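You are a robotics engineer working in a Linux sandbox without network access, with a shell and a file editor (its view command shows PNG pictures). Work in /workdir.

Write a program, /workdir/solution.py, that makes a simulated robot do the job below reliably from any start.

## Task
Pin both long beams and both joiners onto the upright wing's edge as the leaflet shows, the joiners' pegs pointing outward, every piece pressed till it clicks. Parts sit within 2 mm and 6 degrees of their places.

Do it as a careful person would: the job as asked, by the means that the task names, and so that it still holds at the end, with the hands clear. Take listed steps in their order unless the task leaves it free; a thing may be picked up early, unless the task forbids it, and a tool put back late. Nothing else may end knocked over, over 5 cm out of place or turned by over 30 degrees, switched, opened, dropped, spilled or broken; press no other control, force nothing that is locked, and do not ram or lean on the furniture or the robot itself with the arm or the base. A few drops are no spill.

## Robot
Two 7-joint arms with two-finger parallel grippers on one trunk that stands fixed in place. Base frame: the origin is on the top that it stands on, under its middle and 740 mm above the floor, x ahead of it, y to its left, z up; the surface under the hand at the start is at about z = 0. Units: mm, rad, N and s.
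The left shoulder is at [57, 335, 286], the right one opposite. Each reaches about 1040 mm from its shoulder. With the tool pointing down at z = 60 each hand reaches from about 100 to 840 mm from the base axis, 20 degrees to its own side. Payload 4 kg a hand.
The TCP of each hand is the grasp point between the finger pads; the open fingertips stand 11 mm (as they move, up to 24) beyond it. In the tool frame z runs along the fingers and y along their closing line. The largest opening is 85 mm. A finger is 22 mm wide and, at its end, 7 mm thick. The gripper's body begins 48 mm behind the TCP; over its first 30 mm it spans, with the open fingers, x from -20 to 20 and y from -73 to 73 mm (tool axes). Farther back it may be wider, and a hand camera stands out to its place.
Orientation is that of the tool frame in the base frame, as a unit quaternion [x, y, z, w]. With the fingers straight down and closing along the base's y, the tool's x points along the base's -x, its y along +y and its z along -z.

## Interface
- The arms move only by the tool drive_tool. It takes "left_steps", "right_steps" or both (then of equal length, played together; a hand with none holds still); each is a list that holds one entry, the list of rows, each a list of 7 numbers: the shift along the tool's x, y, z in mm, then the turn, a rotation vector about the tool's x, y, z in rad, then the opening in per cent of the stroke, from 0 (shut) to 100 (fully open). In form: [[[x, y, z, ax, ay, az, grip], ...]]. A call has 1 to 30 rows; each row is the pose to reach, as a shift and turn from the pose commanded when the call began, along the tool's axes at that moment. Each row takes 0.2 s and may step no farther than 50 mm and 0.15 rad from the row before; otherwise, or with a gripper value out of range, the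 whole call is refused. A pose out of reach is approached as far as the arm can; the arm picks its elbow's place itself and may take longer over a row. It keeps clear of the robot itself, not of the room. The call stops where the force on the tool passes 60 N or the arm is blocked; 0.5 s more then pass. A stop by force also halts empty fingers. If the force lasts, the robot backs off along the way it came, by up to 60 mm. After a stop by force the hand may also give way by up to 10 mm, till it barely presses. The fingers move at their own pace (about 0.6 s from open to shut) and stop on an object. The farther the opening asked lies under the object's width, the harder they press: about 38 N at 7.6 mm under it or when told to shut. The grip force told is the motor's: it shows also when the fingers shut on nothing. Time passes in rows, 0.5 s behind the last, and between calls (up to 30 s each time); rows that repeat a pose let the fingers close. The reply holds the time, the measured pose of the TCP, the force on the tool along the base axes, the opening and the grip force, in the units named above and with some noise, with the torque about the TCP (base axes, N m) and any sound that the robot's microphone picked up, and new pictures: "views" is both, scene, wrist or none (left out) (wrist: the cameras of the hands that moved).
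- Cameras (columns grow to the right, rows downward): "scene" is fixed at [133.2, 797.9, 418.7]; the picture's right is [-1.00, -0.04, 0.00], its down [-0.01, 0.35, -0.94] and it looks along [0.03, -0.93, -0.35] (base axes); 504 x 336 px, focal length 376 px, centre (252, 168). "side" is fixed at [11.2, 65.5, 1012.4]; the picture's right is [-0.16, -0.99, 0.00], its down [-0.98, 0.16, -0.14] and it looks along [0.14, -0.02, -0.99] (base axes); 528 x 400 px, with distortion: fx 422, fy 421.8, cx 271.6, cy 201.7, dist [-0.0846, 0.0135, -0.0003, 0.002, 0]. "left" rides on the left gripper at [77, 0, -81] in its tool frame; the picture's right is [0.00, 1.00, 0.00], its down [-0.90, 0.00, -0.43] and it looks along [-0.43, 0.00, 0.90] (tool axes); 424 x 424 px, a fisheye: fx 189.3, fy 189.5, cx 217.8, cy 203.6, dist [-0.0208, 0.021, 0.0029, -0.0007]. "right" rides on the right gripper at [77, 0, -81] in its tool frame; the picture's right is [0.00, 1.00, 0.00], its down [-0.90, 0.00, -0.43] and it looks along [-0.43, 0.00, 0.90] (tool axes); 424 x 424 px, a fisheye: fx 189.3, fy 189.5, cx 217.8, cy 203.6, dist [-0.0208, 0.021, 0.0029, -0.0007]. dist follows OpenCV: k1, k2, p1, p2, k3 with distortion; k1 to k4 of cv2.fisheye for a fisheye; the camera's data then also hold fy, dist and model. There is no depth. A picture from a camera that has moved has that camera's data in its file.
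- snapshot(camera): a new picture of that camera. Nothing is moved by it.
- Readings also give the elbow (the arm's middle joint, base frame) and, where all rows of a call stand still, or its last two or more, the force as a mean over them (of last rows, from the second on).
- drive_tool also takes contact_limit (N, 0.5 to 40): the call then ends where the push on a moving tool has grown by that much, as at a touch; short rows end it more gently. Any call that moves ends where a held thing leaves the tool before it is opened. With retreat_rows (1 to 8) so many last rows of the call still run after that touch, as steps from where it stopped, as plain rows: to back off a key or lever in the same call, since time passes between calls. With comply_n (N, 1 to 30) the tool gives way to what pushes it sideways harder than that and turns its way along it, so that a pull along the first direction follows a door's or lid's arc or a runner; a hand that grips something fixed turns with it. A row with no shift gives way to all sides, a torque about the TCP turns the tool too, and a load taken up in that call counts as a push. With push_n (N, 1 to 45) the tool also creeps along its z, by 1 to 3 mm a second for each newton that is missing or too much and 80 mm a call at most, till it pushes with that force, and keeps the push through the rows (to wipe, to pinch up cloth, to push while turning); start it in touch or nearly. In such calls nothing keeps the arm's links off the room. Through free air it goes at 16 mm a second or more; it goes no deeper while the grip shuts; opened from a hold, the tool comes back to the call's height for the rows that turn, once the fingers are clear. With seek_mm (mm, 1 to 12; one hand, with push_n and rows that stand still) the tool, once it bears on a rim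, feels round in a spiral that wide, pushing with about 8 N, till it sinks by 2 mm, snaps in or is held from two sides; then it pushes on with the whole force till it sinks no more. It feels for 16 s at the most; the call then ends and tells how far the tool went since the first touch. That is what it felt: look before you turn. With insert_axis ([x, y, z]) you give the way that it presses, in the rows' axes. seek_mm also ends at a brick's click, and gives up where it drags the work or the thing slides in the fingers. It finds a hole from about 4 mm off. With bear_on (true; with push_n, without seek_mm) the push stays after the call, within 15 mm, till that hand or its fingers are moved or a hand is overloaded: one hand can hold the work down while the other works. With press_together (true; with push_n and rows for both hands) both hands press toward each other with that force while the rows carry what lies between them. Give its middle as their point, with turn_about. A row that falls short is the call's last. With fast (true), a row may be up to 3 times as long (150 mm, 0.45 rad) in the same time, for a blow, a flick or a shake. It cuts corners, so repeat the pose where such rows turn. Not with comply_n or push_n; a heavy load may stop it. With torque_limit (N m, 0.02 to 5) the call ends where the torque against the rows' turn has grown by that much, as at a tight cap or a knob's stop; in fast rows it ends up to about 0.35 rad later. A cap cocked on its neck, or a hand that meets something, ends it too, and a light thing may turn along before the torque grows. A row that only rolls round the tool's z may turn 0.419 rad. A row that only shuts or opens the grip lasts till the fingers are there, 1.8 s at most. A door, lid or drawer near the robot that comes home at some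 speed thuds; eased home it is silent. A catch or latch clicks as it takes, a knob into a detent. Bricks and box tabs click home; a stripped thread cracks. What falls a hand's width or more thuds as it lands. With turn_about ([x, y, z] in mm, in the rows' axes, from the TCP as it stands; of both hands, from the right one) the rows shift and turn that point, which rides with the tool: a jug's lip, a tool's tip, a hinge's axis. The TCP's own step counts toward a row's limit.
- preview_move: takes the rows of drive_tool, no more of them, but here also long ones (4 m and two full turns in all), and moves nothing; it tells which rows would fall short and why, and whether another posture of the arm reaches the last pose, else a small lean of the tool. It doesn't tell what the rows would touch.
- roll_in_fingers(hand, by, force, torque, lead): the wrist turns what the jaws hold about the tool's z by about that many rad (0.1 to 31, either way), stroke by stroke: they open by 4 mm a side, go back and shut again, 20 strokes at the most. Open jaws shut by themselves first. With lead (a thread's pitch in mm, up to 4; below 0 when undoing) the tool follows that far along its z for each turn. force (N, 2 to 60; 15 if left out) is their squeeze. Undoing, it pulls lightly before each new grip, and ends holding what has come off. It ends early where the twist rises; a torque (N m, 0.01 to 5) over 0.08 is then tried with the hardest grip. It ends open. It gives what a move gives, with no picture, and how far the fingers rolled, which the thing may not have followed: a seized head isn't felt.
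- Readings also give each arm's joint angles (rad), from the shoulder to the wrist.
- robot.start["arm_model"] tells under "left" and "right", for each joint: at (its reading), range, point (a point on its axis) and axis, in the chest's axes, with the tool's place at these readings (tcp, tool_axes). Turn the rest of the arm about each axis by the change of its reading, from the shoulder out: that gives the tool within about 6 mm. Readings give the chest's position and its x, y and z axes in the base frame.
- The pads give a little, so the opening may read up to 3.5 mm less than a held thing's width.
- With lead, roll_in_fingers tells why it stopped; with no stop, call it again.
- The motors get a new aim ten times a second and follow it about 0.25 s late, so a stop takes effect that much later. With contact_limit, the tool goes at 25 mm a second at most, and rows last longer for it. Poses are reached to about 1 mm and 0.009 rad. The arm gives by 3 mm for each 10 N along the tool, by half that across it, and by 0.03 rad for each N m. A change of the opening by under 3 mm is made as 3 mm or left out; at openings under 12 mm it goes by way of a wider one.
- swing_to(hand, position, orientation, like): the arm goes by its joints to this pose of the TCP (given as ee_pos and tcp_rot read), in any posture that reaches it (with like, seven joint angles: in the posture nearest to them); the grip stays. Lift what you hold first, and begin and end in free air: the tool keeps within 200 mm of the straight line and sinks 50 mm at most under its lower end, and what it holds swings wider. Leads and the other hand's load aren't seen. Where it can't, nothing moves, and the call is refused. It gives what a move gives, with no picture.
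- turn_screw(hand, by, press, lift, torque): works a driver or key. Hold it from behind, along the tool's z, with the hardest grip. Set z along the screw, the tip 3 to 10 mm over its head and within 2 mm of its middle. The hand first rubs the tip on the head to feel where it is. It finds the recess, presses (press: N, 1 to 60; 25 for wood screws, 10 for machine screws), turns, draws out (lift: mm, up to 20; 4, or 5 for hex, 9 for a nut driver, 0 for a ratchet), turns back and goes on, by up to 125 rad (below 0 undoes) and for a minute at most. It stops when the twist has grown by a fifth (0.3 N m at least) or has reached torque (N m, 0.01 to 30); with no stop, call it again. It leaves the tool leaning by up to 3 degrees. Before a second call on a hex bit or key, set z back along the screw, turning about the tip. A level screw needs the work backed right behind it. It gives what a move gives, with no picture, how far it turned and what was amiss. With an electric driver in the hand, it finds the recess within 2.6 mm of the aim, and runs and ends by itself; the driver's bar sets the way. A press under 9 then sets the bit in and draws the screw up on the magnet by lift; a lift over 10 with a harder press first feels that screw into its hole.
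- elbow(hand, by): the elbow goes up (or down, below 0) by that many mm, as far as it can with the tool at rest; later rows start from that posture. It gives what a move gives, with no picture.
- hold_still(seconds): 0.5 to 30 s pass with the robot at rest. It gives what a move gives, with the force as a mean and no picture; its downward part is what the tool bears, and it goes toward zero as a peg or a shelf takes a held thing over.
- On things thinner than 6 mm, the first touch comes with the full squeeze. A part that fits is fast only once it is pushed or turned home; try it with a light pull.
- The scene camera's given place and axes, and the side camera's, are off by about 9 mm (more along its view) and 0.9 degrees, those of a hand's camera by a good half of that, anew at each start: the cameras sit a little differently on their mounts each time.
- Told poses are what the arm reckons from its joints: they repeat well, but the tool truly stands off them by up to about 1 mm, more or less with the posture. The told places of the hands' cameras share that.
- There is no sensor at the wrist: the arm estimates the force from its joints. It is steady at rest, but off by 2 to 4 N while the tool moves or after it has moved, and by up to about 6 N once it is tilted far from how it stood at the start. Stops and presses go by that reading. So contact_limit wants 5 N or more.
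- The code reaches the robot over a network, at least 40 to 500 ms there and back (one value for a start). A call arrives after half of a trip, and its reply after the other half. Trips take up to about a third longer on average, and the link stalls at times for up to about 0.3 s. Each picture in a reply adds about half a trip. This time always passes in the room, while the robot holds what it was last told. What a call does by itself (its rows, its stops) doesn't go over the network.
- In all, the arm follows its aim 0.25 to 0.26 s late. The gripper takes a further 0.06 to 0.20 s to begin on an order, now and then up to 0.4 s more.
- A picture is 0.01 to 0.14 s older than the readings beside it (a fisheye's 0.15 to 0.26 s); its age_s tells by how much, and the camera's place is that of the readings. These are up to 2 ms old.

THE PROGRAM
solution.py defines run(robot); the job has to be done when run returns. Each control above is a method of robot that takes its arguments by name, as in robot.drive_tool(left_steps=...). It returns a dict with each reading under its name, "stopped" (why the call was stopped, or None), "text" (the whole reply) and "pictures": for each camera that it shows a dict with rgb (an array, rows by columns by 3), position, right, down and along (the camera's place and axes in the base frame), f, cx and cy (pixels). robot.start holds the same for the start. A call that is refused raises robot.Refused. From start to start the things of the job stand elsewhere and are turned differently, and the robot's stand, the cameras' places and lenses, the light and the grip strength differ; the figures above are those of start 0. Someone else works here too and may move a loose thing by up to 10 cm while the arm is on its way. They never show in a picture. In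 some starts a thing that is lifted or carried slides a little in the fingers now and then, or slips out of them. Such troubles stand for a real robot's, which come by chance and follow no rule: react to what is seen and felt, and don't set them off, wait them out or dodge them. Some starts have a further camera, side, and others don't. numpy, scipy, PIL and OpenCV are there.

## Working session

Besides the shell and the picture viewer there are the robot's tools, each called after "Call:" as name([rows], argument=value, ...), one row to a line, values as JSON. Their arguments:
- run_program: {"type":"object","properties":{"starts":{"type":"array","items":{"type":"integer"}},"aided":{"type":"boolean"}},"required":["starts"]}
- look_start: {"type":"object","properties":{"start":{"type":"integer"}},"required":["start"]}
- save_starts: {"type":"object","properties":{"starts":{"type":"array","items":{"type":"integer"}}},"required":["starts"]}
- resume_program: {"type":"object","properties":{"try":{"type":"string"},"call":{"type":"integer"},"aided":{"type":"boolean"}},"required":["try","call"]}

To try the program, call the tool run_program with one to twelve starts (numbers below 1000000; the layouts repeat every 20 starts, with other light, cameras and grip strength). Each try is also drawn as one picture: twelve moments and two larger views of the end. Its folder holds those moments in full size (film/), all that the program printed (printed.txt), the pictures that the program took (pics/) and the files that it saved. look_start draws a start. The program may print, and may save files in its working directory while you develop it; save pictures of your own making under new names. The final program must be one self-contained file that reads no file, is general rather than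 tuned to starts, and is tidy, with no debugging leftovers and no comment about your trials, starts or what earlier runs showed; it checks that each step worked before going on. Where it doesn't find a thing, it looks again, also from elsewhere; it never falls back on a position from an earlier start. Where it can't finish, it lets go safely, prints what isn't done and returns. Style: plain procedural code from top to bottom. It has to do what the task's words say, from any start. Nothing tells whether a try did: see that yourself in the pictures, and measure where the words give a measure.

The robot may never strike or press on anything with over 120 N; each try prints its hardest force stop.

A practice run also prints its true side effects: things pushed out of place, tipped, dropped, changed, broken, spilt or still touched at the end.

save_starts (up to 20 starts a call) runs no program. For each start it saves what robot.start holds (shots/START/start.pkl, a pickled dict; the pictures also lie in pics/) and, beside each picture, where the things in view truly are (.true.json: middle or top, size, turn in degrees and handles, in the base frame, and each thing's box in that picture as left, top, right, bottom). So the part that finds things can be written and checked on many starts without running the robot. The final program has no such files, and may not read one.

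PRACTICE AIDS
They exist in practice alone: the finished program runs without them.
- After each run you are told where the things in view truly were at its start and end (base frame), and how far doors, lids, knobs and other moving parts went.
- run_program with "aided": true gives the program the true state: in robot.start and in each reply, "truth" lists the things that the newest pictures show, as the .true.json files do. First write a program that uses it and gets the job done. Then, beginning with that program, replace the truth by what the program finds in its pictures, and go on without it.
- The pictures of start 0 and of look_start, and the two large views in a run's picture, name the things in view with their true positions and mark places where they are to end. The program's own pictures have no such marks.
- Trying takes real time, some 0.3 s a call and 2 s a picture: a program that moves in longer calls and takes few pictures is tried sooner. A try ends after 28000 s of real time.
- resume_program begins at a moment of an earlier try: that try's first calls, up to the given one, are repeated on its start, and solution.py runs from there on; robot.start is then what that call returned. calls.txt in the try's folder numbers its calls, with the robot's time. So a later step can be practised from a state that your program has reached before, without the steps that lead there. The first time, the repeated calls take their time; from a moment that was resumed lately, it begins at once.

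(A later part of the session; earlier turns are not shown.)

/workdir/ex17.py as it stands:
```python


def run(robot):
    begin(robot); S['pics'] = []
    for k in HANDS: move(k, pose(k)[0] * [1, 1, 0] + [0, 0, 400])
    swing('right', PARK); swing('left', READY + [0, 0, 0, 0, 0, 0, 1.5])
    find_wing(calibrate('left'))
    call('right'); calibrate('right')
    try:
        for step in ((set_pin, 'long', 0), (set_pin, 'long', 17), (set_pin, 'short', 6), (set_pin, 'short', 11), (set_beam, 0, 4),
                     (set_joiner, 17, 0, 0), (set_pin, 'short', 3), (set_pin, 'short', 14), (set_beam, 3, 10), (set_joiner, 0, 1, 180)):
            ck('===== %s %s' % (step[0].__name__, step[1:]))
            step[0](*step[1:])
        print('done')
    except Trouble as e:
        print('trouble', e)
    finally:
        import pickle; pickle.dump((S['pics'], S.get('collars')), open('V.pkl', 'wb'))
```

```bash
cd /workdir && wc -l src/*.py ex17.py solution.py && cat src/p0.py src/p1.py
```

```text
    41 src/dev.py
    25 src/p0.py
   237 src/p1.py
   132 src/p2.py
   236 src/p3.py
   109 src/p4.py
   227 src/p5.py
    71 src/p6.py
   189 src/p7.py
    18 ex17.py
  1285 solution.py
  2570 total
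"""Pins two beams and two joiners onto the upright wing's edge.

The right hand gathers the pins and passes each to the left hand, which holds it along its fingers.
The left hand sets all the parts. Everything is measured with the two hand cameras.
"""
import cv2
import numpy as np
from scipy.optimize import least_squares
from scipy.spatial.transform import Rotation
from scipy.special import expit

UP = np.array([0., 0., 1.])
TIP = 24.3                  # the nearly shut fingertips stand this far beyond the TCP
HANDS = ('left', 'right')
PARK = np.array([-0.8, 0.1, 0., 1.6, 0., 1.44, 0.])     # joint angles of an arm that waits
READY = np.array([0.7, 0.2, 0., 1.6, 0., 1.34, 0.])     # and of one that is about to work
NO_LOAD = np.zeros((0, 3))

S = {}                      # the robot, its last reply, and what has been measured so far


class Trouble(Exception):
    """A step cannot be done."""


# ---------------------------------------------------------------- geometry and arm model

def unit(v):
    v = np.asarray(v, float)
    return v / np.linalg.norm(v)


def heading(degrees):
    return np.array([np.cos(np.radians(degrees)), np.sin(np.radians(degrees)), 0.])


def azimuth(v):
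    return np.degrees(np.arctan2(v[1], v[0]))


def turn(w):
    return cv2.Rodrigues(np.asarray(w, float))[0]


def rotvec(R):
    return Rotation.from_matrix(R).as_rotvec()


def frame(z, x):
    z = unit(z)
    x = unit(x - z * (np.asarray(x) @ z))
    return np.column_stack([x, np.cross(z, x), z])


def facing(side, pitch=0., roll=0.):
    """The tool pointing down, its camera toward the azimuth `side`. A positive pitch raises the camera."""
    return frame(-UP, heading(side)) @ turn([0, np.radians(pitch), 0]) @ turn([np.radians(roll), 0, 0])


def arm_model(start, hand):
    m = start['arm_model'][hand]
    C, c = np.array(start['chest axes']).T, np.array(start['chest position'])
    return dict(at=np.array(m['at']), limit=np.array(m['range']), point=np.array(m['point']) @ C.T + c,
                axis=np.array([unit(C @ a) for a in m['axis']]), tcp=C @ m['tcp'] + c,
                R=Rotation.from_matrix(C @ np.array(m['tool_axes']).T).as_matrix())


def forward(hand, q):
    """The tool's pose at these joint angles, and each joint's point and axis."""
    arm = S['arm'][hand]
    R, t, points, axes = np.eye(3), np.zeros(3), [], []
    for point, axis, angle in zip(arm['point'], arm['axis'], q - arm['at']):
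        points.append(R @ point + t)
        axes.append(R @ axis)
        R = R @ turn(axis * angle)
        t = points[-1] - R @ point
    return R @ arm['tcp'] + t, R @ arm['R'], np.array(points), np.array(axes)


def inverse(hand, p, R, q, free=(0, 1, 2, 3, 4, 5, 6), rounds=15):
    """The joint angles nearest to q that reach the pose, or None."""
    q, free = np.array(q, float), list(free)
    for _ in range(rounds):
        P, Q, points, axes = forward(hand, q)
        e = np.r_[(p - P) / 300, cv2.Rodrigues(R @ Q.T)[0].ravel()]
        if e @ e < 1e-6:
            return q
        J = np.vstack([np.cross(axes, P - points).T / 300, axes.T])[:, free]
        step = J.T @ np.linalg.solve(J @ J.T + (1e-4 + 0.02 * e @ e) * np.eye(6), e)
        q[free] += step * min(1, 0.6 / np.abs(step).max())
    return None


def room(hand, q):
    """How far the joints are from their stops, and the wrist from lying straight."""
    limit = S['arm'][hand]['limit']
    return min((q - limit[:, 0]).min(), (limit[:, 1] - q).min(), abs(q[5]) - 0.3)


def posture(hand, p, R):
    """The joint angles that reach the pose with the elbow on top, or None."""
    shoulder = S['arm'][hand]['point'][1]
    wrist = p - 309 * R[:, 2] - shoulder
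    if not 250 < np.linalg.norm(wrist) < 722:
        return None
    side = np.sign(shoulder[1])
    q = np.array([side * -np.arctan2(wrist[1], wrist[0]), 0.5, 0, 1.5, 0, 1.1, 0])
    T = forward(hand, q)[1].T @ R
    q[6] = np.arctan2(T[1, 0], T[0, 0]) * np.sign(S['arm'][hand]['axis'][6] @ S['arm'][hand]['R'][:, 2])
    q = inverse(hand, p, R, q, free=(0, 1, 3, 4, 5, 6), rounds=30)
    if q is None:
        return None
    q = (q + np.pi) % (2 * np.pi) - np.pi
    return q if room(hand, q) > 0.04 and q[5] > 0 else None


# ---------------------------------------------------------------- moving

def pose(hand):
    reply = S['reply']
    return np.array(reply[hand + '_ee_pos'], float), Rotation.from_quat(reply[hand + '_tcp_rot']).as_matrix()


def joints(hand):
    return np.array(S['reply'][hand + '_joint angles'], float)


def width(hand):
    return S['reply'][hand + '_gripper_width']


def holds(hand):
    return S['grip'][hand] == 0 and width(hand) > 1.2


def force(hand):
    return np.array(S['reply'][hand + '_wrist_force'], float)


def note(reply):
    """Keeps the robot's newest reply, and counts the clicks that it heard."""
    S['reply'] = reply
    S['clicks'] += sum(line.count('snap') for line in reply['text'].split('\n') if line.startswith('heard'))


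def begin(robot):
    S.clear()
    S.update(robot=robot, reply=robot.start, arm={h: arm_model(robot.start, h) for h in HANDS})
    S['aim'] = {h: pose(h) for h in HANDS}
    S['grip'] = {h: min(100., width(h) / 0.85) for h in HANDS}
    S['mount'] = {h: np.zeros(6) for h in HANDS}
    S['load'] = {h: NO_LOAD for h in HANDS}
    S.update(eye={}, place={}, loose=[], seen=[], clicks=0, pins=[], beams=[])


def path(p0, R0, p1, R1, step=45., laps=0):
    """Poses on the straight way between two poses; laps are whole extra turns about the tool's z."""
    lean = np.cross(R0[:, 2], R1[:, 2])
    lean *= np.arctan2(np.linalg.norm(lean), R0[:, 2] @ R1[:, 2]) / (np.linalg.norm(lean) + 1e-12)
    T = (turn(lean) @ R0).T @ R1
    twist = np.arctan2(T[1, 0], T[0, 0]) + 2 * np.pi * laps
    n = int(np.ceil(max(1, np.linalg.norm(p1 - p0) / step, np.hypot(np.linalg.norm(lean), twist) / 0.135)))
    return [(p0 + (p1 - p0) * t, turn(lean * t) @ R0 @ turn(UP * twist * t)) for t in np.arange(1, n + 1) / n]


def drive(hand, poses, opening=None, rest=1, **options):
    """Plays these poses with the fingers set to `opening` mm. Tells whether nothing stopped the hand."""
    if opening is not None:
        S['grip'][hand] = min(100., opening / 0.85)
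    poses = poses + poses[-1:] * rest
    while poses:
        count = len(poses) if len(poses) <= 22 else 18
        part, poses = poses[:count], poses[count:]
        p0, R0 = S['aim'][hand]
        rows = [np.r_[R0.T @ (p - p0), rotvec(R0.T @ R), S['grip'][hand]].tolist() for p, R in part]
        note(S['robot'].drive_tool(**{hand + '_steps': [rows]}, **options))
        S['aim'][hand] = part[-1]
        if S['reply']['stopped'] or 'short' in S['reply']['text']:
            S['aim'][hand] = pose(hand)
            return False
    return True


def retake_aim(hand):
    """In free air the tool stands where it was sent: corrects the reckoning of the commanded pose."""
    (p0, R0), (p, R) = S['aim'][hand], pose(hand)
    share = 1. if np.linalg.norm(p - p0) > 1.5 else 0.25
    S['aim'][hand] = p0 + share * (p - p0), turn(share * rotvec(R @ R0.T)) @ R0


def move(hand, p=None, R=None, opening=None, step=45., rest=1, **options):
    """A straight move."""
    p0, R0 = S['aim'][hand]
    p, R = p0 if p is None else np.asarray(p, float), R0 if R is None else R
    return drive(hand, path(p0, R0, p, R, step), opening, rest, **options)


def shift(hand, by, **options):
    return move(hand, S['aim'][hand][0] + by, **options)


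def set_fingers(hand, opening):
    return move(hand, opening=opening, rest=3)


def swing(hand, q, splits=2):
    """Goes to these joint angles, in parts if the robot finds no way at once."""
    p, R = forward(hand, q)[:2]
    try:
        note(S['robot'].swing_to(hand=hand, position=p.tolist(), like=q.tolist(),
                                 orientation=Rotation.from_matrix(R).as_quat().tolist()))
    except S['robot'].Refused:
        return splits > 0 and swing(hand, (joints(hand) + q) / 2, splits - 1) and swing(hand, q, splits - 1)
    S['aim'][hand] = pose(hand)
    return not S['reply']['stopped']


def least_room(hand, poses):
    """The least room that the joints keep while the tool follows these poses."""
    q, least = joints(hand), np.inf
    for p, R in poses:
        q = inverse(hand, p, R, q)
        if q is None:
            return -9.
        least = min(least, room(hand, q))
    return least


def way(hand, p0, R0, p, R):
    """The poses of a straight move, with the wrist turning the way that its joint allows."""
    ways = []
    for laps in (0, 1, -1):
        poses = path(p0, R0, p, R, 35., laps)
        ways.append((least_room(hand, poses) - 0.001 * abs(laps), poses))
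        if ways[-1][0] > 0.08:
            break
    return max(ways, key=lambda way: way[0])[1]


def travel(hand, p, R, opening=None):
    """Goes straight through free air. Tells whether it arrived."""
    p = np.asarray(p, float)
    for attempt in range(3):
        arrived = drive(hand, way(hand, *S['aim'][hand], p, R), opening)
        retake_aim(hand)
        here, there = pose(hand)
        if np.linalg.norm(here - p) < 1.5 and np.linalg.norm(rotvec(there @ R.T)) < 0.02:
            return True
        if S['reply']['stopped']:
            break
        if not arrived and here[2] > 150:
            level_elbow(hand, 0.)
    return False


def level_elbow(hand, beyond=0.5):
    """Brings an elbow that has drifted aside back on top. Only for a hand well up in free air."""
    q = posture(hand, *S['aim'][hand])
    if q is not None and np.abs(q - joints(hand)).max() > beyond:
        swing(hand, q, 0)
```

```bash
cd /workdir && cat src/p2.py src/p3.py
```

```text
# ---------------------------------------------------------------- cameras

CAMERA = np.array([77., 0., -81.5])     # a hand's camera in its tool frame


def view_of(picture, mount):
    """A picture with its camera's place and axes, corrected by the mount's measured error."""
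    R = np.column_stack([picture['right'], picture['down'], picture['along']])
    return dict(picture, R=R @ turn(mount[3:]), p=picture['position'] + R @ mount[:3])


def wait(seconds):
    note(S['robot'].hold_still(seconds=seconds))


def look(hand):
    """A picture from the hand's camera once the arm has settled, placed by the tool's own reading."""
    wait(1.)
    p, R = pose(hand)
    reply = S['robot'].snapshot(camera=hand)
    S['truth'] = reply.get('truth', [])
    return view_of(dict(reply['pictures'][hand], position=p + R @ CAMERA, opening=width(hand), tool=(p, R)), S['mount'][hand])


def seen_from(view, origin, axes):
    """The view in other axes."""
    return dict(view, p=axes.T @ (view['p'] - origin), R=axes.T @ view['R'])


def project(view, P):
    d = (P - view['p']) @ view['R']
    r = np.hypot(d[..., 0], d[..., 1]) + 1e-9
    t = np.arctan2(r, d[..., 2])
    scale = t * np.polyval([*view['dist'][::-1], 1], t * t) / r
    return d[..., :2] * scale[..., None] * [view['f'], view['fy']] + [view['cx'], view['cy']]


def rays(view, pixels):
    u = (np.asarray(pixels, float) - [view['cx'], view['cy']]) / [view['f'], view['fy']]
    r = np.linalg.norm(u, axis=-1, keepdims=True) + 1e-9
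    table = np.linspace(0, 1.5, 600)
    t = np.interp(r, table * np.polyval([*view['dist'][::-1], 1], table * table), table)
    return np.concatenate([u / r * np.sin(t), np.cos(t)], -1) @ view['R'].T


def on_level(view, pixels, z):
    d = rays(view, pixels)
    return view['p'] + d * (z - view['p'][2]) / np.minimum(d[..., 2:], -1e-3)


def clear_part(opening):
    """The pixels of a hand camera that show neither the lens's rim nor the own fingers."""
    row, col = np.mgrid[:424, :424]
    return (np.hypot(col - 212, row - 212) < 198) & (row < 222 + np.maximum(0, np.abs(col - 214) - 60 - opening) * 0.5)


def resample(view, P, image=None):
    q = project(view, P).astype(np.float32)
    return cv2.remap(view['rgb'] if image is None else image, q[..., 0], q[..., 1], cv2.INTER_CUBIC if image is None else cv2.INTER_LINEAR)


def track(first, other, corners):
    """Where the corners of the first view lie in the other one; NaN where they are lost."""
    grid = np.dstack(np.meshgrid(np.arange(424), np.arange(424)))
    rough = lambda pixels: first['p'] + 300 * rays(first, pixels)
    grey = lambda rgb: cv2.cvtColor(rgb, cv2.COLOR_RGB2GRAY).astype(np.float32)
    flat = lambda g: np.clip(128 + 150 * (g - cv2.GaussianBlur(g, (0, 0), 6)) / (cv2.GaussianBlur(g, (0, 0), 6) + 30), 0, 255).astype(np.uint8)
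    a, b = flat(grey(first['rgb'])), flat(grey(resample(other, rough(grid))))
    options = dict(winSize=(11, 11), maxLevel=2, criteria=(3, 40, 0.005))
    there, found, _ = cv2.calcOpticalFlowPyrLK(a, b, corners, None, **options)
    back, refound, _ = cv2.calcOpticalFlowPyrLK(b, a, there, None, **options)
    pixels = project(other, rough(there))
    col, row = np.clip(np.round(pixels), 0, 423).astype(int).T
    good = (found & refound).ravel().astype(bool) & (np.linalg.norm(back - corners, axis=1) < 0.2) & clear_part(85)[row, col]
    for i in np.flatnonzero(good):
        patches = [cv2.getRectSubPix(image, (11, 11), tuple(map(float, at[i]))) for image, at in ((a, corners), (b, there))]
        good[i] = cv2.matchTemplate(*patches, cv2.TM_CCOEFF_NORMED)[0, 0] > 0.9
    pixels[~good] = np.nan
    return pixels


def fit_mount(pictures):
    """Bundle adjustment: the shift and turn of the camera on its mount that make these pictures agree."""
    views = [view_of(picture, np.zeros(6)) for picture in pictures]
    pixels, owner = [], []
    for i, first in enumerate(views):
        grey = cv2.cvtColor(first['rgb'], cv2.COLOR_RGB2GRAY)
        corners = cv2.goodFeaturesToTrack(grey, 200, 0.005, 6, mask=clear_part(85).astype(np.uint8), blockSize=5)[:, 0]
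        pixels.append([np.nan * corners if other is first else track(first, other, corners) for other in views])
        owner.append(np.c_[np.full(len(corners), i), rays(first, corners) @ first['R']])
    pixels, owner = np.concatenate(pixels, 1), np.concatenate(owner)
    seen, anchor, ray = ~np.isnan(pixels[..., 0]), owner[:, 0].astype(int), owner[:, 1:]
    pixels = np.nan_to_num(pixels)

    def misses(mount, nearness):
        fitted = [view_of(picture, mount) for picture in pictures]
        p, R = (np.array([view[key] for view in fitted])[anchor] for key in 'pR')
        points = p + np.einsum('nij,nj->ni', R, ray) * 300 / nearness[:, None]
        return np.array([project(view, points) for view in fitted]) - pixels

    mount, nearness = np.zeros(6), np.ones(len(ray))
    size = np.array([5, 5, 5, .008, .008, .008])
    for scale in np.geomspace(10, 0.3, 25):
        miss = misses(mount, nearness)
        w = seen / (1 + (miss ** 2).sum(2) / scale ** 2) ** 2
        J = np.stack([(misses(mount + d, nearness) - miss) * 1e3 for d in np.diag(size * 1e-3)], -1)
        K = (misses(mount, nearness + 1e-4) - miss) * 1e4
        KK = np.einsum('vn,vnk,vnk->n', w, K, K) + 0.1
        KJ, Km = np.einsum('vn,vnk,vnki->ni', w, K, J), np.einsum('vn,vnk,vnk->n', w, K, miss)
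        A = np.einsum('vn,vnki,vnkj->ij', w, J, J) - (KJ / KK[:, None]).T @ KJ + np.eye(6)
        b = np.einsum('vn,vnki,vnk->i', w, J, miss) - KJ.T @ (Km / KK) + mount / size
        step = -np.linalg.solve(A, b)
        mount, nearness = mount + step * size, np.clip(nearness - (Km + KJ @ step) / KK, 0.03, 6)
    return mount


def calibrate(hand):
    """Measures how the hand's camera sits on its mount. Gives the views taken on the way."""
    sign = 1 if hand == 'left' else -1
    pictures = []
    for side, pitch, roll, offset in ((-90, 0, 0, (20, -25, 0)), (-90, 20, 15, (-15, 10, 15)), (-40, 25, -15, (25, 20, 10)),
                                      (0, 0, 0, (0, 0, -10)), (0, -15, 20, (-25, -30, 0)), (40, 25, 10, (20, 35, 15)),
                                      (90, 20, -15, (-20, 15, 10)), (90, 0, 0, (25, -20, 0))):
        R = facing(sign * (side - 60), pitch, sign * roll)
        travel(hand, (np.array([245., -50, 260]) + offset) * [1, sign, 1] - R @ CAMERA, R, 85)
        pictures.append(look(hand))
    S['mount'][hand] = fit_mount(pictures)
    views = [view_of(picture, S['mount'][hand]) for picture in pictures]
    S['eye'][hand] = seen_from(views[-1], *views[-1]['tool'])['p']
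    return views


# ---------------------------------------------------------------- finding things of known shape

WING_TOP = 102.
PITCH = 8.                  # from hole to hole, and the height of a beam or joiner
WING_HOLES = [*range(0, 7), *range(11, 18)]


def darkness(rgb):
    return -np.log(rgb.mean(-1) + 25)


def blueness(rgb):
    return np.log((rgb[..., 2] + 20) / (rgb[..., 0] + 20))


def coolness(rgb):
    return -np.log(rgb[..., 0] + 25)


def redness(rgb):
    return (rgb[..., 0] - rgb[..., 1]) / (rgb[..., 1].mean() + 30)


def level_picture(views, centre, half, res):
    """The mean of the views as seen from above on the level of `centre`, the points shown, and which are seen."""
    x, y = (np.arange(-round(h / res), round(h / res) + 1) * res for h in half)
    P = centre + np.stack(np.broadcast_arrays(x[:, None], y[None], 0.), -1)
    seen = np.array([resample(view, P, clear_part(view['opening']).astype(np.float32)) > 0.99 for view in views])
    total = sum(resample(view, P) * s[..., None].astype(np.float32) for view, s in zip(views, seen))
    return (total / np.maximum(seen.sum(0), 1)[..., None]).astype(np.float32), P, seen.any(0)


def match(views, shade, pattern, size, centre, reach, yaws, res):
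    """Where, within `reach` of `centre` and on its level, the pattern fits best: its origin, its yaw and the correlation.

    pattern(a, b) gives the expected shade and its weight at a mm along and b mm across; `size` bounds a and b."""
    half = np.max([np.abs([heading(yaw)[:2], heading(yaw + 90)[:2]]).T @ size for yaw in yaws], 0)
    half, reach = np.ceil(half / res) * res, np.ceil(np.ones(2) * reach / res) * res
    rgb, P, seen = level_picture(views, centre, half + reach, res)
    image, seen = shade(rgb), seen.astype(np.float32)
    image = ((image - image.mean()) * seen).astype(np.float32)
    x, y = (np.arange(-round(h / res), round(h / res) + 1) * res for h in half)
    best = centre, yaws[0], -1.
    for yaw in yaws:
        c, s = heading(yaw)[:2]
        value, weight = (np.float32(m) for m in pattern(x[:, None] * c + y * s, y * c - x[:, None] * s))
        value = cv2.GaussianBlur(value, (0, 0), max(0.7, 0.4 / res))
        value -= (value * weight).sum() / weight.sum()
        summed = lambda picture, power: cv2.matchTemplate(picture, weight * value ** power, cv2.TM_CCORR)
        count, mean = summed(seen, 0) + 1e-3, summed(image, 0)
        spread = np.maximum(summed(image ** 2, 0) - mean ** 2 / count, 0) + count * 0.03 ** 2
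        score = (summed(image, 1) - mean * summed(seen, 1) / count) / np.sqrt(spread * (weight * value ** 2).sum())
        i, j = np.unravel_index(score.argmax(), score.shape)
        if score[i, j] > best[2]:
            best = centre + [i * res - reach[0], j * res - reach[1], 0], yaw, score[i, j]
    return best


def about(yaw, spread, step):
    return yaw + np.arange(-spread, spread + step / 2, step)


def hole_row(holes, middle, mirrored=()):
    """The pattern of a row of holes with small triangles between them, about hole number `middle`."""
    def pattern(a, b):
        k = a / PITCH + middle
        near, gap = np.round(k), np.floor(k)
        r = np.hypot((k - near) * PITCH, b)
        side = np.where((gap % 2 == 0) != np.isin(gap, mirrored), b, -b)
        triangle = (side < 3.1) & (np.abs(k - gap - 0.5) * PITCH < (side - 1) * 0.65)
        triangle &= np.isin(gap, holes) & np.isin(gap + 1, holes)
        return 0.5 * (r < 2.4) + 0.25 * (r < 3.1) + triangle, np.isin(near, holes) & (np.abs(b) < 3.5)
    return pattern


def beam_top(a, b):
    beyond = np.hypot(np.maximum(np.abs(a) - 56, 0), b) > 3.7
    return np.where(beyond, 0.4, hole_row(range(15), 7)(a, b)[0]), (np.abs(a) < 72) & (np.abs(b) < 3.5)


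def joiner_top(a, b):
    r = np.hypot(a, b)
    return (r > 2.3) & ((r < 3.8) | (a > 0) & (a < 12) & (np.abs(b) < 2.4)), (a > -6) & (a < 14.5) & (np.abs(b) < 6)


def bar(length, breadth, margin):
    return lambda a, b: (np.hypot(np.maximum(np.abs(a) - (length - breadth) / 2, 0), b) < breadth / 2,
                         (np.abs(a) < length / 2 + margin) & (np.abs(b) < breadth / 2 + margin))


def leaflet_foot(a, b):
    return (np.abs(a) < 210) & (b > 0), (np.abs(a) < 250) & (np.abs(b) < 20)


def rack_holes(a, b):
    holes = [(-51, -24), (-17, -24), (17, -24), (51, -24), (-25, 24), (25, 24)]
    return np.min([np.hypot(a - x, b - y) for x, y in holes], 0) < 2.5, (np.abs(np.abs(b) - 24) < 4.5) & (np.abs(a) < 60)


# ---------------------------------------------------------------- what stands on the table

BLOCKS = {      # each block: its middle along and across the thing, half its length and breadth, its top
    'wing': [(-4, 0, 117, 39, 14), (-4, 0, 117, 25, 38), (-4, 0, 93, 6, 119)],
    'pin tray': [(0, 0, 85, 60, 5), (0, 58.5, 85, 1.5, 9), (0, -58.5, 85, 1.5, 9), (83.5, 0, 1.5, 60, 9),
                 (-83.5, 0, 1.5, 60, 9), (0, 24, 62, 5, 19), (0, -24, 62, 5, 19)],
    'beam tray': [(0, 0, 95, 75, 6)]}
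COLUMNS = [(57, 335, 62), (57, -335, 62), (0, 0, 50)]       # the robot's own: x, y, radius


def local(place, P):
    """Points in the axes of a thing that stands at this place: along and across."""
    origin, yaw = place
    return (P - origin) @ heading(yaw), (P - origin) @ heading(yaw + 90)


def blocks(P):
    """For each block of the things found so far: how far these points lie beside it, and its top."""
    for place, parts in [(S['place'][name], BLOCKS[name]) for name in BLOCKS if name in S['place']] + S['loose']:
        a, b = local(place, P)
        for a0, b0, length, breadth, top in parts:
            yield np.maximum(np.abs(a - a0) - length, np.abs(b - b0) - breadth), top


def clearance(P):
    """How far each point is, sideways, from the nearest thing that rises above it."""
    z = P[..., 2]
    a, b = local(S['place']['leaflet'], P)
    gap = np.where(z < 0, -99, np.where(z < 280, np.maximum(np.abs(a) - 218, 0.5 * z - 0.87 * b - 10), 999))
    for x, y, radius in COLUMNS:
        gap = np.minimum(gap, np.hypot(P[..., 0] - x, P[..., 1] - y) - radius)
    for beside, top in blocks(P):
        gap = np.where(z < top, np.minimum(gap, beside), gap)
    return gap


def ground(P):
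    """The height of what lies under these points."""
    return np.max([top * (beside < 0) for beside, top in blocks(P)], 0)


def in_sight(eye, P):
    """Whether nothing stands between the eye and each of these points."""
    return clearance(P[..., None, :] + np.geomspace(0.02, 1, 40)[:, None] * (eye - P)[..., None, :]).min(-1) > -0.5


# ---------------------------------------------------------------- moving among them

def finger_points(opening, shut):
    """Points around the ends of the fingers and the way that they sweep as they close to `shut`."""
    points = []
    for up, thickness in ((0, 7), (3.5, 8.1), (8, 9.6), (14, 11.5), (32, 13)):
        across = np.linspace(shut / 2, opening / 2 + thickness, 5)
        rim = [(x, y) for x in np.linspace(-11, 11, 9) for y in across[[0, -1]]] + [(x, y) for x in (-11, 11) for y in across[1:-1]]
        points += [(x, side * y, TIP - up) for x, y in rim for side in (1, -1)]
    return np.array(points)


def body_points(opening):
    """Points around the gripper's links, its body, the wrist and the camera."""
    points = [(x, y, z) for z, half in ((-20, 27), (-48, 42)) for x in (-20, 0, 20) for y in np.linspace(-1, 1, 9) * (half + opening / 2.7)]
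    for z, radius in ((-75, 42), (-105, 45), (-140, 50), (-180, 55), (-230, 58), (-290, 58), (-340, 58)):
        points += [radius * heading(a) + UP * z for a in range(0, 360, 20)]
    points += [CAMERA + (x, y, z) for x in (-20, 0, 20) for y in (-18, 0, 18) for z in (-25, 18)]
    return np.array(points, float)


def is_free(points, p, R, margin):
    return clearance(p + points @ R.T - UP * margin).min() > margin


def hand_points(hand, opening=None):
    """The outline of a hand with what it holds."""
    opening = max(width(hand), opening or 0)
    return np.r_[finger_points(opening, 0)[::3], body_points(opening), S['load'][hand] if holds(hand) else NO_LOAD]


def go(hand, p, R, opening=None):
    """Up, across and down to a pose, as high as the things in between make it needful. Tells whether it arrived."""
    p, (p0, R0), points = np.asarray(p, float), S['aim'][hand], hand_points(hand, opening)
    for height in (0, 65, 110, 190, 260, 350):
        a, b = np.maximum(p0, [-np.inf, -np.inf, height]), np.maximum(p, [-np.inf, -np.inf, height])
        poses = way(hand, a, R0, b, R)
        if all(is_free(points, at, axes, 5) for at, axes in [(a, R0)] + poses):
            break
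    else:
        return False
    if a[2] > p0[2] and not move(hand, a):
        return False
    return travel(hand, b, R, opening) and (b[2] == p[2] or travel(hand, p, R))


def look_at(hand, target, offset, pitch=0., side=None, opening=None):
    """A view of the target from `offset` (toward the camera's side, aside, up), with the hand turned as there is room."""
    side = azimuth(S['aim'][hand][1][:, 0]) if side is None else side
    points, tries = hand_points(hand, opening), 0
    for higher in (0, 30, 70):
        for turned in side + np.array(sorted(range(-165, 181, 15), key=abs)):
            R = facing(turned, pitch)
            eye = target + offset[0] * heading(turned) + offset[1] * heading(turned + 90) + (offset[2] + higher) * UP
            p = eye - R @ S['eye'][hand]
            if tries < 4 and is_free(points, p, R, 6) and posture(hand, p, R) is not None:
                tries += 1
                if go(hand, p, R, opening):
                    return look(hand)
    return None


def overviews(hand, first, opening=None):
    """Views from above: at the places given first, then all over the table, the nearest first."""
    rest = [np.array([x, y, 0.]) for x in range(140, 700, 170) for y in range(-680, 700, 170)]
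    for place in first + sorted(rest, key=lambda place: np.linalg.norm(place - first[0])):
        shoulder = S['arm'][hand]['point'][1]
        if clearance(place + UP) > -30 or any(place is given for given in first):
            view = look_at(hand, place * [1, 1, 0], (0, 0, 230), side=azimuth(place - shoulder), opening=opening)
            if view is not None:
                yield view


def step_aside(hand):
    """Takes the hand out of the other one's way."""
    if np.abs(joints(hand) - PARK).max() > 0.3:
        p, R = S['aim'][hand]
        move(hand, [p[0], p[1], max(p[2], 120)])
        side = azimuth(R[:, 0])
        for place in (p, (p + forward(hand, READY)[0]) / 2, forward(hand, READY)[0]):
            if go(hand, [place[0], place[1], 360], facing(side)):
                break
        if not swing(hand, PARK):
            raise Trouble('the %s arm cannot get out of the way' % hand)


def call(hand):
    """Makes this the hand that works over the table."""
    step_aside(HANDS[hand == 'left'])
    if np.abs(joints(hand) - PARK).max() < 0.3 and not swing(hand, READY + [0, 0, 0, 0, 0, 0, 1.5 if hand == 'left' else -1.5]):
        raise Trouble('the %s arm cannot get to the work' % hand)
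```

```bash
cd /workdir && cat src/p4.py src/p5.py
```

```text
# ---------------------------------------------------------------- seeing pins

LENGTH = {'long': 24., 'short': 16.}
STANDS_OUT = {'long': 11., 'short': 6.}      # of the right hand's fingers
RADIUS = 2.4
PIXELS = np.dstack(np.meshgrid(np.arange(424), np.arange(424)))


def pin_shade(view, distance):
    """Two pictures in one: how much less red than the ground around it each pixel is, and how blue."""
    rgb = view['rgb'].astype(np.float32)
    span = 2 * int(5.5 * view['f'] / distance) + 3
    around = cv2.morphologyEx(cv2.GaussianBlur(rgb[..., 0] + 5, (0, 0), 0.8), cv2.MORPH_CLOSE,
                              cv2.getStructuringElement(cv2.MORPH_ELLIPSE, (span, span)))
    return np.dstack([1 - (rgb[..., 0] + 5) / around, blueness(rgb)])


def spot_pins(view):
    """What may be pins lying within sight: for each its contrast, its kind and its rough place."""
    shade = pin_shade(view, view['p'][2])
    P = on_level(view, PIXELS, 5.)
    area = np.abs(np.cross(np.gradient(P, axis=0), np.gradient(P, axis=1))[..., 2])
    sight = clear_part(view['opening']) & (np.linalg.norm(P - view['p'], axis=-1) < 1.45 * view['p'][2])
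    spots = []
    for kind, coloured in (('long', shade[..., 1] > 0.4), ('short', shade[..., 1] <= 0.25)):
        count, labels = cv2.connectedComponents(((shade[..., 0] > 0.42) & coloured & sight).astype(np.uint8))
        for label in range(1, count):
            blob = labels == label
            if 25 < area[blob].sum() < 400:
                middle = P[blob].mean(0)
                if in_sight(view['p'], on_level(view, PIXELS[blob].mean(0), 11.)):
                    spots.append((np.percentile(shade[blob][:, 0], 75), kind, middle))
    return spots


def correlation(a, b):
    return np.mean((a - a.mean()) * (b - b.mean())) / (a.std() * b.std() + 1e-6)


def beside_axis(view, d, middle, axis):
    """For rays d from the camera: how far they pass beside the axis, where along it, and the cosine between them."""
    normal = np.cross(d, axis)
    sine2 = (normal ** 2).sum(-1)
    offset = view['p'] - middle
    return normal @ offset / np.sqrt(sine2), (offset @ axis - (d @ offset) * (d @ axis)) / sine2, d @ axis


def fit_cylinder(views, shades, length, middle, axis, firmness):
    """Fits the outline of a pin, starting from this middle and axis, which weigh as much as `firmness` says.

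    Gives the middle, the axis and the correlation with the pictures."""
    patches = []
    for view, shade in zip(views, shades):
        d = rays(view, PIXELS)
        across, along, _ = beside_axis(view, d, middle, axis)
        inside = (np.abs(across) < 6) & (np.abs(along) < length / 2 + 4) & clear_part(view['opening'])
        inside[inside] = in_sight(view['p'], on_level(view, PIXELS[inside], max(middle[2] + 1, 6)))
        patches.append((view, d[inside], shade[inside]))
    if sum(len(d) for _, d, _ in patches) < 100 * len(views):
        return middle, axis, 0.

    def drawn(x):
        outlines = []
        for view, d, _ in patches:
            across, along, cosine = beside_axis(view, d, middle + x[:3], unit(axis + x[3:] / 10))
            end = (length / 2 - np.abs(along)) * np.sqrt(np.maximum(1 - cosine ** 2, 0)) + np.abs(cosine) * np.sqrt(np.maximum(RADIUS ** 2 - across ** 2, 0))
            outlines.append(expit((RADIUS - np.abs(across)) / 0.35) * expit(end / 0.35))
        return np.concatenate(outlines)

    seen = np.concatenate([shade for _, _, shade in patches])
    x = least_squares(lambda x: np.r_[drawn(x) - seen, x * firmness], np.zeros(6), loss='soft_l1', f_scale=0.25).x
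    return middle + x[:3], unit(axis + x[3:] / 10), correlation(drawn(x), seen)


def pin_cover(shade, kind):
    """How much of each pixel a pin of this kind covers."""
    colour = np.clip((shade[..., 1] + 0.2) / 0.4 if kind == 'long' else (0.7 - shade[..., 1]) / 0.4, 0, 1)
    return np.clip((shade[..., 0] - 0.1) / 0.65, 0, 1) * colour


def fit_pin(views, kind, near):
    """The pin of this kind that lies near that place: its middle, its axis and how well it fits."""
    covers = [pin_cover(pin_shade(view, np.linalg.norm(view['p'] - near)), kind) for view in views]
    marked = [dict(view, rgb=np.dstack([cover] * 3)) for view, cover in zip(views, covers)]
    middle, yaw, _ = match(marked, lambda m: m[..., 0], bar(LENGTH[kind], 4.8, 3), (15, 6), near, 9, np.arange(0, 180, 10), 0.5)
    axis = heading(yaw)
    for _ in range(2):
        middle, axis, score = fit_cylinder(views, covers, LENGTH[kind], middle, axis, 0.02)
    return middle, axis, score


def collar_side(view, middle, axis):
    """By how many mm the long pin's outline bulges more on the side that the axis points to than on the other."""
    cover = np.clip(blueness(view['rgb'].astype(np.float32)) / 0.5, 0, 1)
    for _ in range(2):
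        middle, axis, score = fit_cylinder([view], [cover], 24., middle, axis, 0.5)
    along, across = np.arange(-80, 81) * 0.1, np.arange(91) * 0.05
    outline = 0.
    for outward in np.array([[1], [-1]]) * unit(np.cross(axis, view['p'] - middle)):
        red = resample(view, middle + along[:, None, None] * axis + across[:, None] * outward, np.log(view['rgb'][..., 0] + np.float32(40)))
        slope = np.maximum(np.gradient(cv2.GaussianBlur(red, (0, 0), 1.5), axis=1), 0)
        edge = 36 + np.median(slope, 0)[36:66].argmax()
        band = slope[:, edge - 10:edge + 22] ** 2 + 1e-9
        outline = outline + band @ across[:32] / band.sum(1)
    bell = lambda at, size: np.exp(-0.5 * ((along - at) / size) ** 2) / size / np.sqrt(2 * np.pi) / 10
    bulge = lambda at: max(outline @ (bell(at + d, 0.4) - bell(at + d, 1.3)) for d in (-0.6, -0.3, 0, 0.3, 0.6))
    return np.clip(bulge(4) - bulge(-4), -0.25, 0.25) * (score > 0.8)


# ---------------------------------------------------------------- looking over the table

def find_wing(views):
    """Finds the leaflet and the wing, the latter roughly in these views and then closely."""
    S['place']['leaflet'] = match(views, blueness, leaflet_foot, (250, 20), np.array([430, 0, 8.]), (130, 260), about(-90, 45, 1.5), 3.)[:2]
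    for attempt in range(3):
        middle, yaw, _ = match(views, blueness, bar(183, 9, 10), (102, 15), np.array([240, 0, WING_TOP]), (150, 250), about(-90, 45, 2), 1.5)
        S['place']['wing'] = middle - 4 * heading(yaw), yaw
        close = [look_at('left', middle + along * heading(yaw), (0, 0, 115), side=yaw) for along in (-48, 40)]
        close = [view for view in close if view]
        if close:
            middle, yaw, score = match(close, darkness, hole_row(WING_HOLES, 8.5, range(7)), (73, 4), S['place']['wing'][0], (8, 12), about(yaw, 3, 0.25), 0.25)
            dbg('wing', middle, yaw, score)
            if score > 0.5:
                S['place']['wing'] = middle, yaw
                return
        del S['place']['wing']
        views = [view for view, _ in zip(overviews('left', [np.array([250., 100 * attempt - 50, 0])]), range(4))]
    raise Trouble('the wing is not to be found')


def find_pin_tray(views):
    """Finds the pin tray in these views, near its last place or else near the first camera."""
    if 'pin tray' in S['place']:
        middle, yaw = S['place']['pin tray']
        middle, yaw, score = match(views, darkness, rack_holes, (61, 29), middle, 8, about(yaw, 4, 0.5), 0.5)
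    if 'pin tray' not in S['place'] or score < 0.6:
        middle, yaw, score = match(views, darkness, rack_holes, (61, 29), views[0]['p'] * [1, 1, 0] + 19 * UP, 130, about(-90, 180, 3), 1.)
    if score > 0.6:
        S['place']['pin tray'] = match(views, darkness, rack_holes, (61, 29), middle, 1.5, about(yaw, 2, 0.2), 0.2)[:2]
    dbg('tray', S['place'].get('pin tray'), score)


def measure_pin(hand, kind, near):
    """Looks closely at a pin from three sides. Gives its middle and axis, or None if there is no such pin."""
    near = near * [1, 1, 0] + 5 * UP
    for attempt in range(2):
        views = [look_at(hand, near, offset, opening=12) for offset in ((-20, -28, 132), (36, 0, 132), (-20, 28, 132))]
        views = [view for view in views if view]
        if len(views) < 2:
            return None
        middle, axis, score = fit_pin(views, kind, near)
        dbg('pin', kind, middle.round(1), axis.round(2), round(score, 2), [t[1:] for t in truth('pin', -9) if np.linalg.norm(t[1] - middle) < 6])
        if score > 0.72 and -2 < middle[2] < 50:
            break
        again = [place for _, sort, place in spot_pins(views[-1]) if sort == kind and 3 < np.linalg.norm(place - near) < 110]
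        if attempt or not again:
            return None
        near = min(again, key=lambda place: np.linalg.norm(place - near))
    floor = ground(middle)
    alone = clearance(np.r_[middle[:2], floor + 1] + np.array([-0.5, 0, 0.5])[:, None] * LENGTH[kind] * axis * [1, 1, 0]).min() > 3
    if abs(axis[2]) < (0.45 if alone else 0.2) and abs(middle[2] - floor - 2.8) < 2:
        middle, axis = np.r_[middle[:2], floor + 2.8], unit(axis * [1, 1, 0])
    others = [(sort, *fit_pin(views, sort, place)) for _, sort, place in spot_pins(views[1]) if 5 < np.linalg.norm(place - middle) < 45]
    S['loose'] = [((at, azimuth(along)), [(0, 0, LENGTH[sort] / 2, 2.6, at[2] + 3)]) for sort, at, along, score in others
                  if score > 0.85 and np.linalg.norm(at - middle) > 4.5]
    S['views'] = views
    return middle, axis


def toward_long_end(hand, middle, axis):
    """The axis of a long pin, pointing from the collar to the farther end."""
    evidence = 0.
    for count, side in enumerate(azimuth(axis) + np.array([90, 70, -90, -70, 40])):
        view = look_at(hand, middle, (29, 0, 44), -45, side if count != 1 else azimuth(S['aim'][hand][1][:, 0]) + 20)
        if view:
            evidence += collar_side(view, middle, axis)
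            dbg('collar', round(evidence, 3), np.linalg.norm(view['p'] - middle).round())
            S.setdefault('collars', []).append((view, middle, axis))
        if count and abs(evidence) > 0.3:
            break
    return -axis if evidence > 0 else axis


# ---------------------------------------------------------------- gripping pins

def risks(kind, middle, axis, R, places, opening):
    """For a grip at each of these places: how likely it is to meet something or to miss the pin."""
    length, slant = LENGTH[kind], abs(axis @ R[:, 1])
    spread = length * slant + 2 * RADIUS * np.sqrt(max(0, 1 - slant ** 2))
    gap = clearance(places[:, None] + finger_points(opening, spread) @ R.T - 0.3 * UP).min(1)
    pin = (middle + np.array([-1, 0, 1])[:, None] * axis * (length / 2 if slant > 0.2 else length / 2 - 7.2) - places[:, None]) @ R
    cover = np.minimum(11 - np.abs(pin[..., 0]), TIP + 0.8 - pin[..., 2]).min(1)
    play = (opening - spread) / 2 - np.abs(pin[:, 1, 1])
    return np.exp(-np.clip([gap, cover, play], -9, 9) / 0.6).sum(0)


def end_grips(kind, middle, axes):
    """Upright grips that take in the collar and leave one end standing out for the other hand."""
    for axis in axes:
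        R = facing(azimuth(axis))
        p = (middle - axis * (11 + STANDS_OUT[kind] - LENGTH[kind] / 2)) * [1, 1, 0] + (ground(middle) + TIP + 0.4) * UP
        places = p + np.array([0, 0.7, -0.7, 1.4, -1.4])[:, None] * R[:, 1]
        risk = risks(kind, middle, axis, R, places, 12.) + 9 * (abs(axis[2]) > 0.1)
        yield risk.min(), places[risk.argmin()], R, 12.


def any_grips(kind, middle, axis, pitch):
    """The best grip for each heading of the hand at this pitch, across the pin, on its ends or aslant."""
    sides = [*(azimuth(axis) + np.arange(0, 180, 10)), *(S['place'].get('pin tray', (0, 0))[1] + np.array([0, 90]))]
    for side in sides + [side + 180 for side in sides]:
        R = facing(side, pitch)
        slant = abs(axis @ R[:, 1])
        opening = max(12., LENGTH[kind] * slant + 2 * RADIUS * np.sqrt(max(0, 1 - slant ** 2)) + 6)
        corner = R @ [-11 * np.sign(pitch), 0, TIP]
        reach = np.arange(-18, 18.5, 1.) if pitch == 0 else np.arange(-16, 16.5, 2.)
        places = np.array([middle * [1, 1, 0] + (floor + 0.4) * UP - corner + x * heading(side) + y * R[:, 1]
                           for floor in (0, 5, 9, 19) if middle[2] - 9 < floor < middle[2] for x in reach for y in (0, 1.5, -1.5)])
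        risk = risks(kind, middle, axis, R, places, opening)
        awkward = 0.1 * slant + 1.2 * slant ** 2 * (1 - slant ** 2) + abs(pitch) / 400
        yield risk.min() + awkward, places[risk.argmin()], R, opening


def usable(hand, grips, worst, skip=0):
    """The safest of these grips that the arm can take, after skipping some."""
    for risk, p, R, opening in sorted(grips, key=lambda grip: grip[0]):
        if risk < worst and is_free(body_points(opening), p, R, 4) and all(posture(hand, p + UP * z, R) is not None for z in (0, 50)):
            skip -= 1
            if skip < 0:
                dbg('grip risk %.2f side %.0f pitch %.0f open %.0f' % (risk, azimuth(R[:, 0]), np.degrees(np.arcsin(R[2, 0])), opening), p.round(1))
                return p, R, opening
    return None


def loose_grip(hand, kind, middle, axis, skip):
    grips = []
    for pitches, worst in (((0,), 0.2), ((20, -20), 0.35), ((40, -40), 30)):
        grips += [grip for pitch in pitches for grip in any_grips(kind, middle, axis, pitch)]
        grip = usable(hand, grips, worst, skip)
        if grip:
            return grip
    return None


def lower(hand, depth, step=1.5, limit=6):
    """Lowers the tool by this much or until it touches. Tells whether it touched."""
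    return not shift(hand, -depth * UP, step=step, rest=0, contact_limit=limit)


def grip_at(hand, p, R, opening):
    """Feels down to the surface under a grip, shuts the fingers just above it and lifts."""
    if not (go(hand, p + 28 * UP, R, opening) and travel(hand, p + 16 * UP, R)):
        return False
    wait(0.5)
    touched = lower(hand, 12, 4) or lower(hand, 9)
    height = pose(hand)[0][2]
    dbg('touch', touched, (pose(hand)[0] - p).round(1))
    if height < p[2] + 1.3:
        move(hand, np.r_[p[:2], height + 0.5 if touched else p[2]], R)
        set_fingers(hand, 0)
    move(hand, p + 32 * UP, R, step=8)
    retake_aim(hand)
    dbg('width', width(hand))
    return height < p[2] + 1.3 and holds(hand)


def lay_down(hand, pitch):
    """Lays what the hand holds on a bare part of the table. Gives the place of the fingertips there."""
    here, side = pose(hand)[0], azimuth(pose(hand)[1][:, 0])
    spots = np.array([(x, y, 1.) for x in range(120, 560, 15) for y in range(-500, 500, 15)])
    reach = np.linalg.norm((spots - S['arm']['right']['point'][1])[:, :2], axis=1)
    merit = np.minimum(clearance(spots), 75) - 0.04 * np.linalg.norm(spots - here, axis=1) - 99 * (np.abs(reach - 480) > 160)
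    for place in S['seen']:
        merit -= np.maximum(0, 60 - np.linalg.norm(spots - place, axis=1))
    for spot in spots[np.argsort(-merit)[:200:4]]:
        for turned in sorted(range(-150, 181, 30), key=abs):
            R = facing(side + turned, pitch)
            p = spot - R @ [0, 0, TIP] + UP * (11 * abs(R[2, 0]) - 1)
            if is_free(body_points(30), p, R, 8) and posture(hand, p, R) is not None and go(hand, p + 40 * UP, R):
                if not lower(hand, 20, 5):
                    lower(hand, 23)
                shift(hand, 1.2 * UP)
                set_fingers(hand, width(hand) + 6)
                move(hand, p + 40 * UP, step=8)
                retake_aim(hand)
                return spot
    raise Trouble('there is no room to lay a part down')


def take_pin(kind, near):
    """Takes the pin lying there by the end that is to go in, first moving it to where that can be done."""
    misses = 0
    for attempt in range(8):
        pin = measure_pin('right', kind, near)
        if pin is None:
            return False
        near, axis = pin
        axes = [axis, -axis]
        grip = usable('right', end_grips(kind, near, axes), 0.5 - 0.2 * misses)
        if grip and kind == 'long':
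            grip = usable('right', end_grips(kind, near, [toward_long_end('right', near, axis)]), 0.5)
        final, grip = grip is not None, grip or loose_grip('right', kind, near, axis, misses)
        gripped = grip is not None and grip_at('right', *grip)
        S['loose'] = []
        if gripped and final and (kind == 'short' or width('right') > 5.4):
            return True
        if gripped:
            along = grip[1].T @ axis
            pitch = np.degrees(np.arctan(along[2] / along[0]) if abs(axis[2]) > 0.2 and abs(along[1]) < 0.5 else np.arcsin(grip[1][2, 0]))
            near, misses = lay_down('right', np.clip(pitch, -40, 40)), 0
        else:
            misses += 1
            if 'pin tray' in S['place']:
                find_pin_tray([look_at('right', S['place']['pin tray'][0], (0, 0, 150)) or look('right')])
    return False


def fetch_pin(kind):
    """Looks for a pin of this kind until the right hand has one."""
    call('right')
    wing = S['place']['wing']
    middle = S['place']['pin tray'][0] if 'pin tray' in S['place'] else wing[0] - 240 * heading(wing[1])
    tried = []
    for view in overviews('right', [middle + offset for offset in ([0, 0, 0], [70, -50, 0], [-50, -50, 0], [20, 70, 0])], 12):
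        if not tried and np.linalg.norm((view['p'] - middle)[:2]) < 1 or 'pin tray' not in S['place']:
            find_pin_tray([view])
        spots = sorted(spot_pins(view), key=lambda spot: -spot[0])
        S['seen'] = [place for _, _, place in spots]
        for contrast, sort, place in spots:
            if sort == kind and contrast > 0.52 and all(np.linalg.norm(place - other) > 8 for other in tried):
                tried.append(place)
                if take_pin(kind, place):
                    return
                break
    raise Trouble('no %s pin is to be found' % kind)
```

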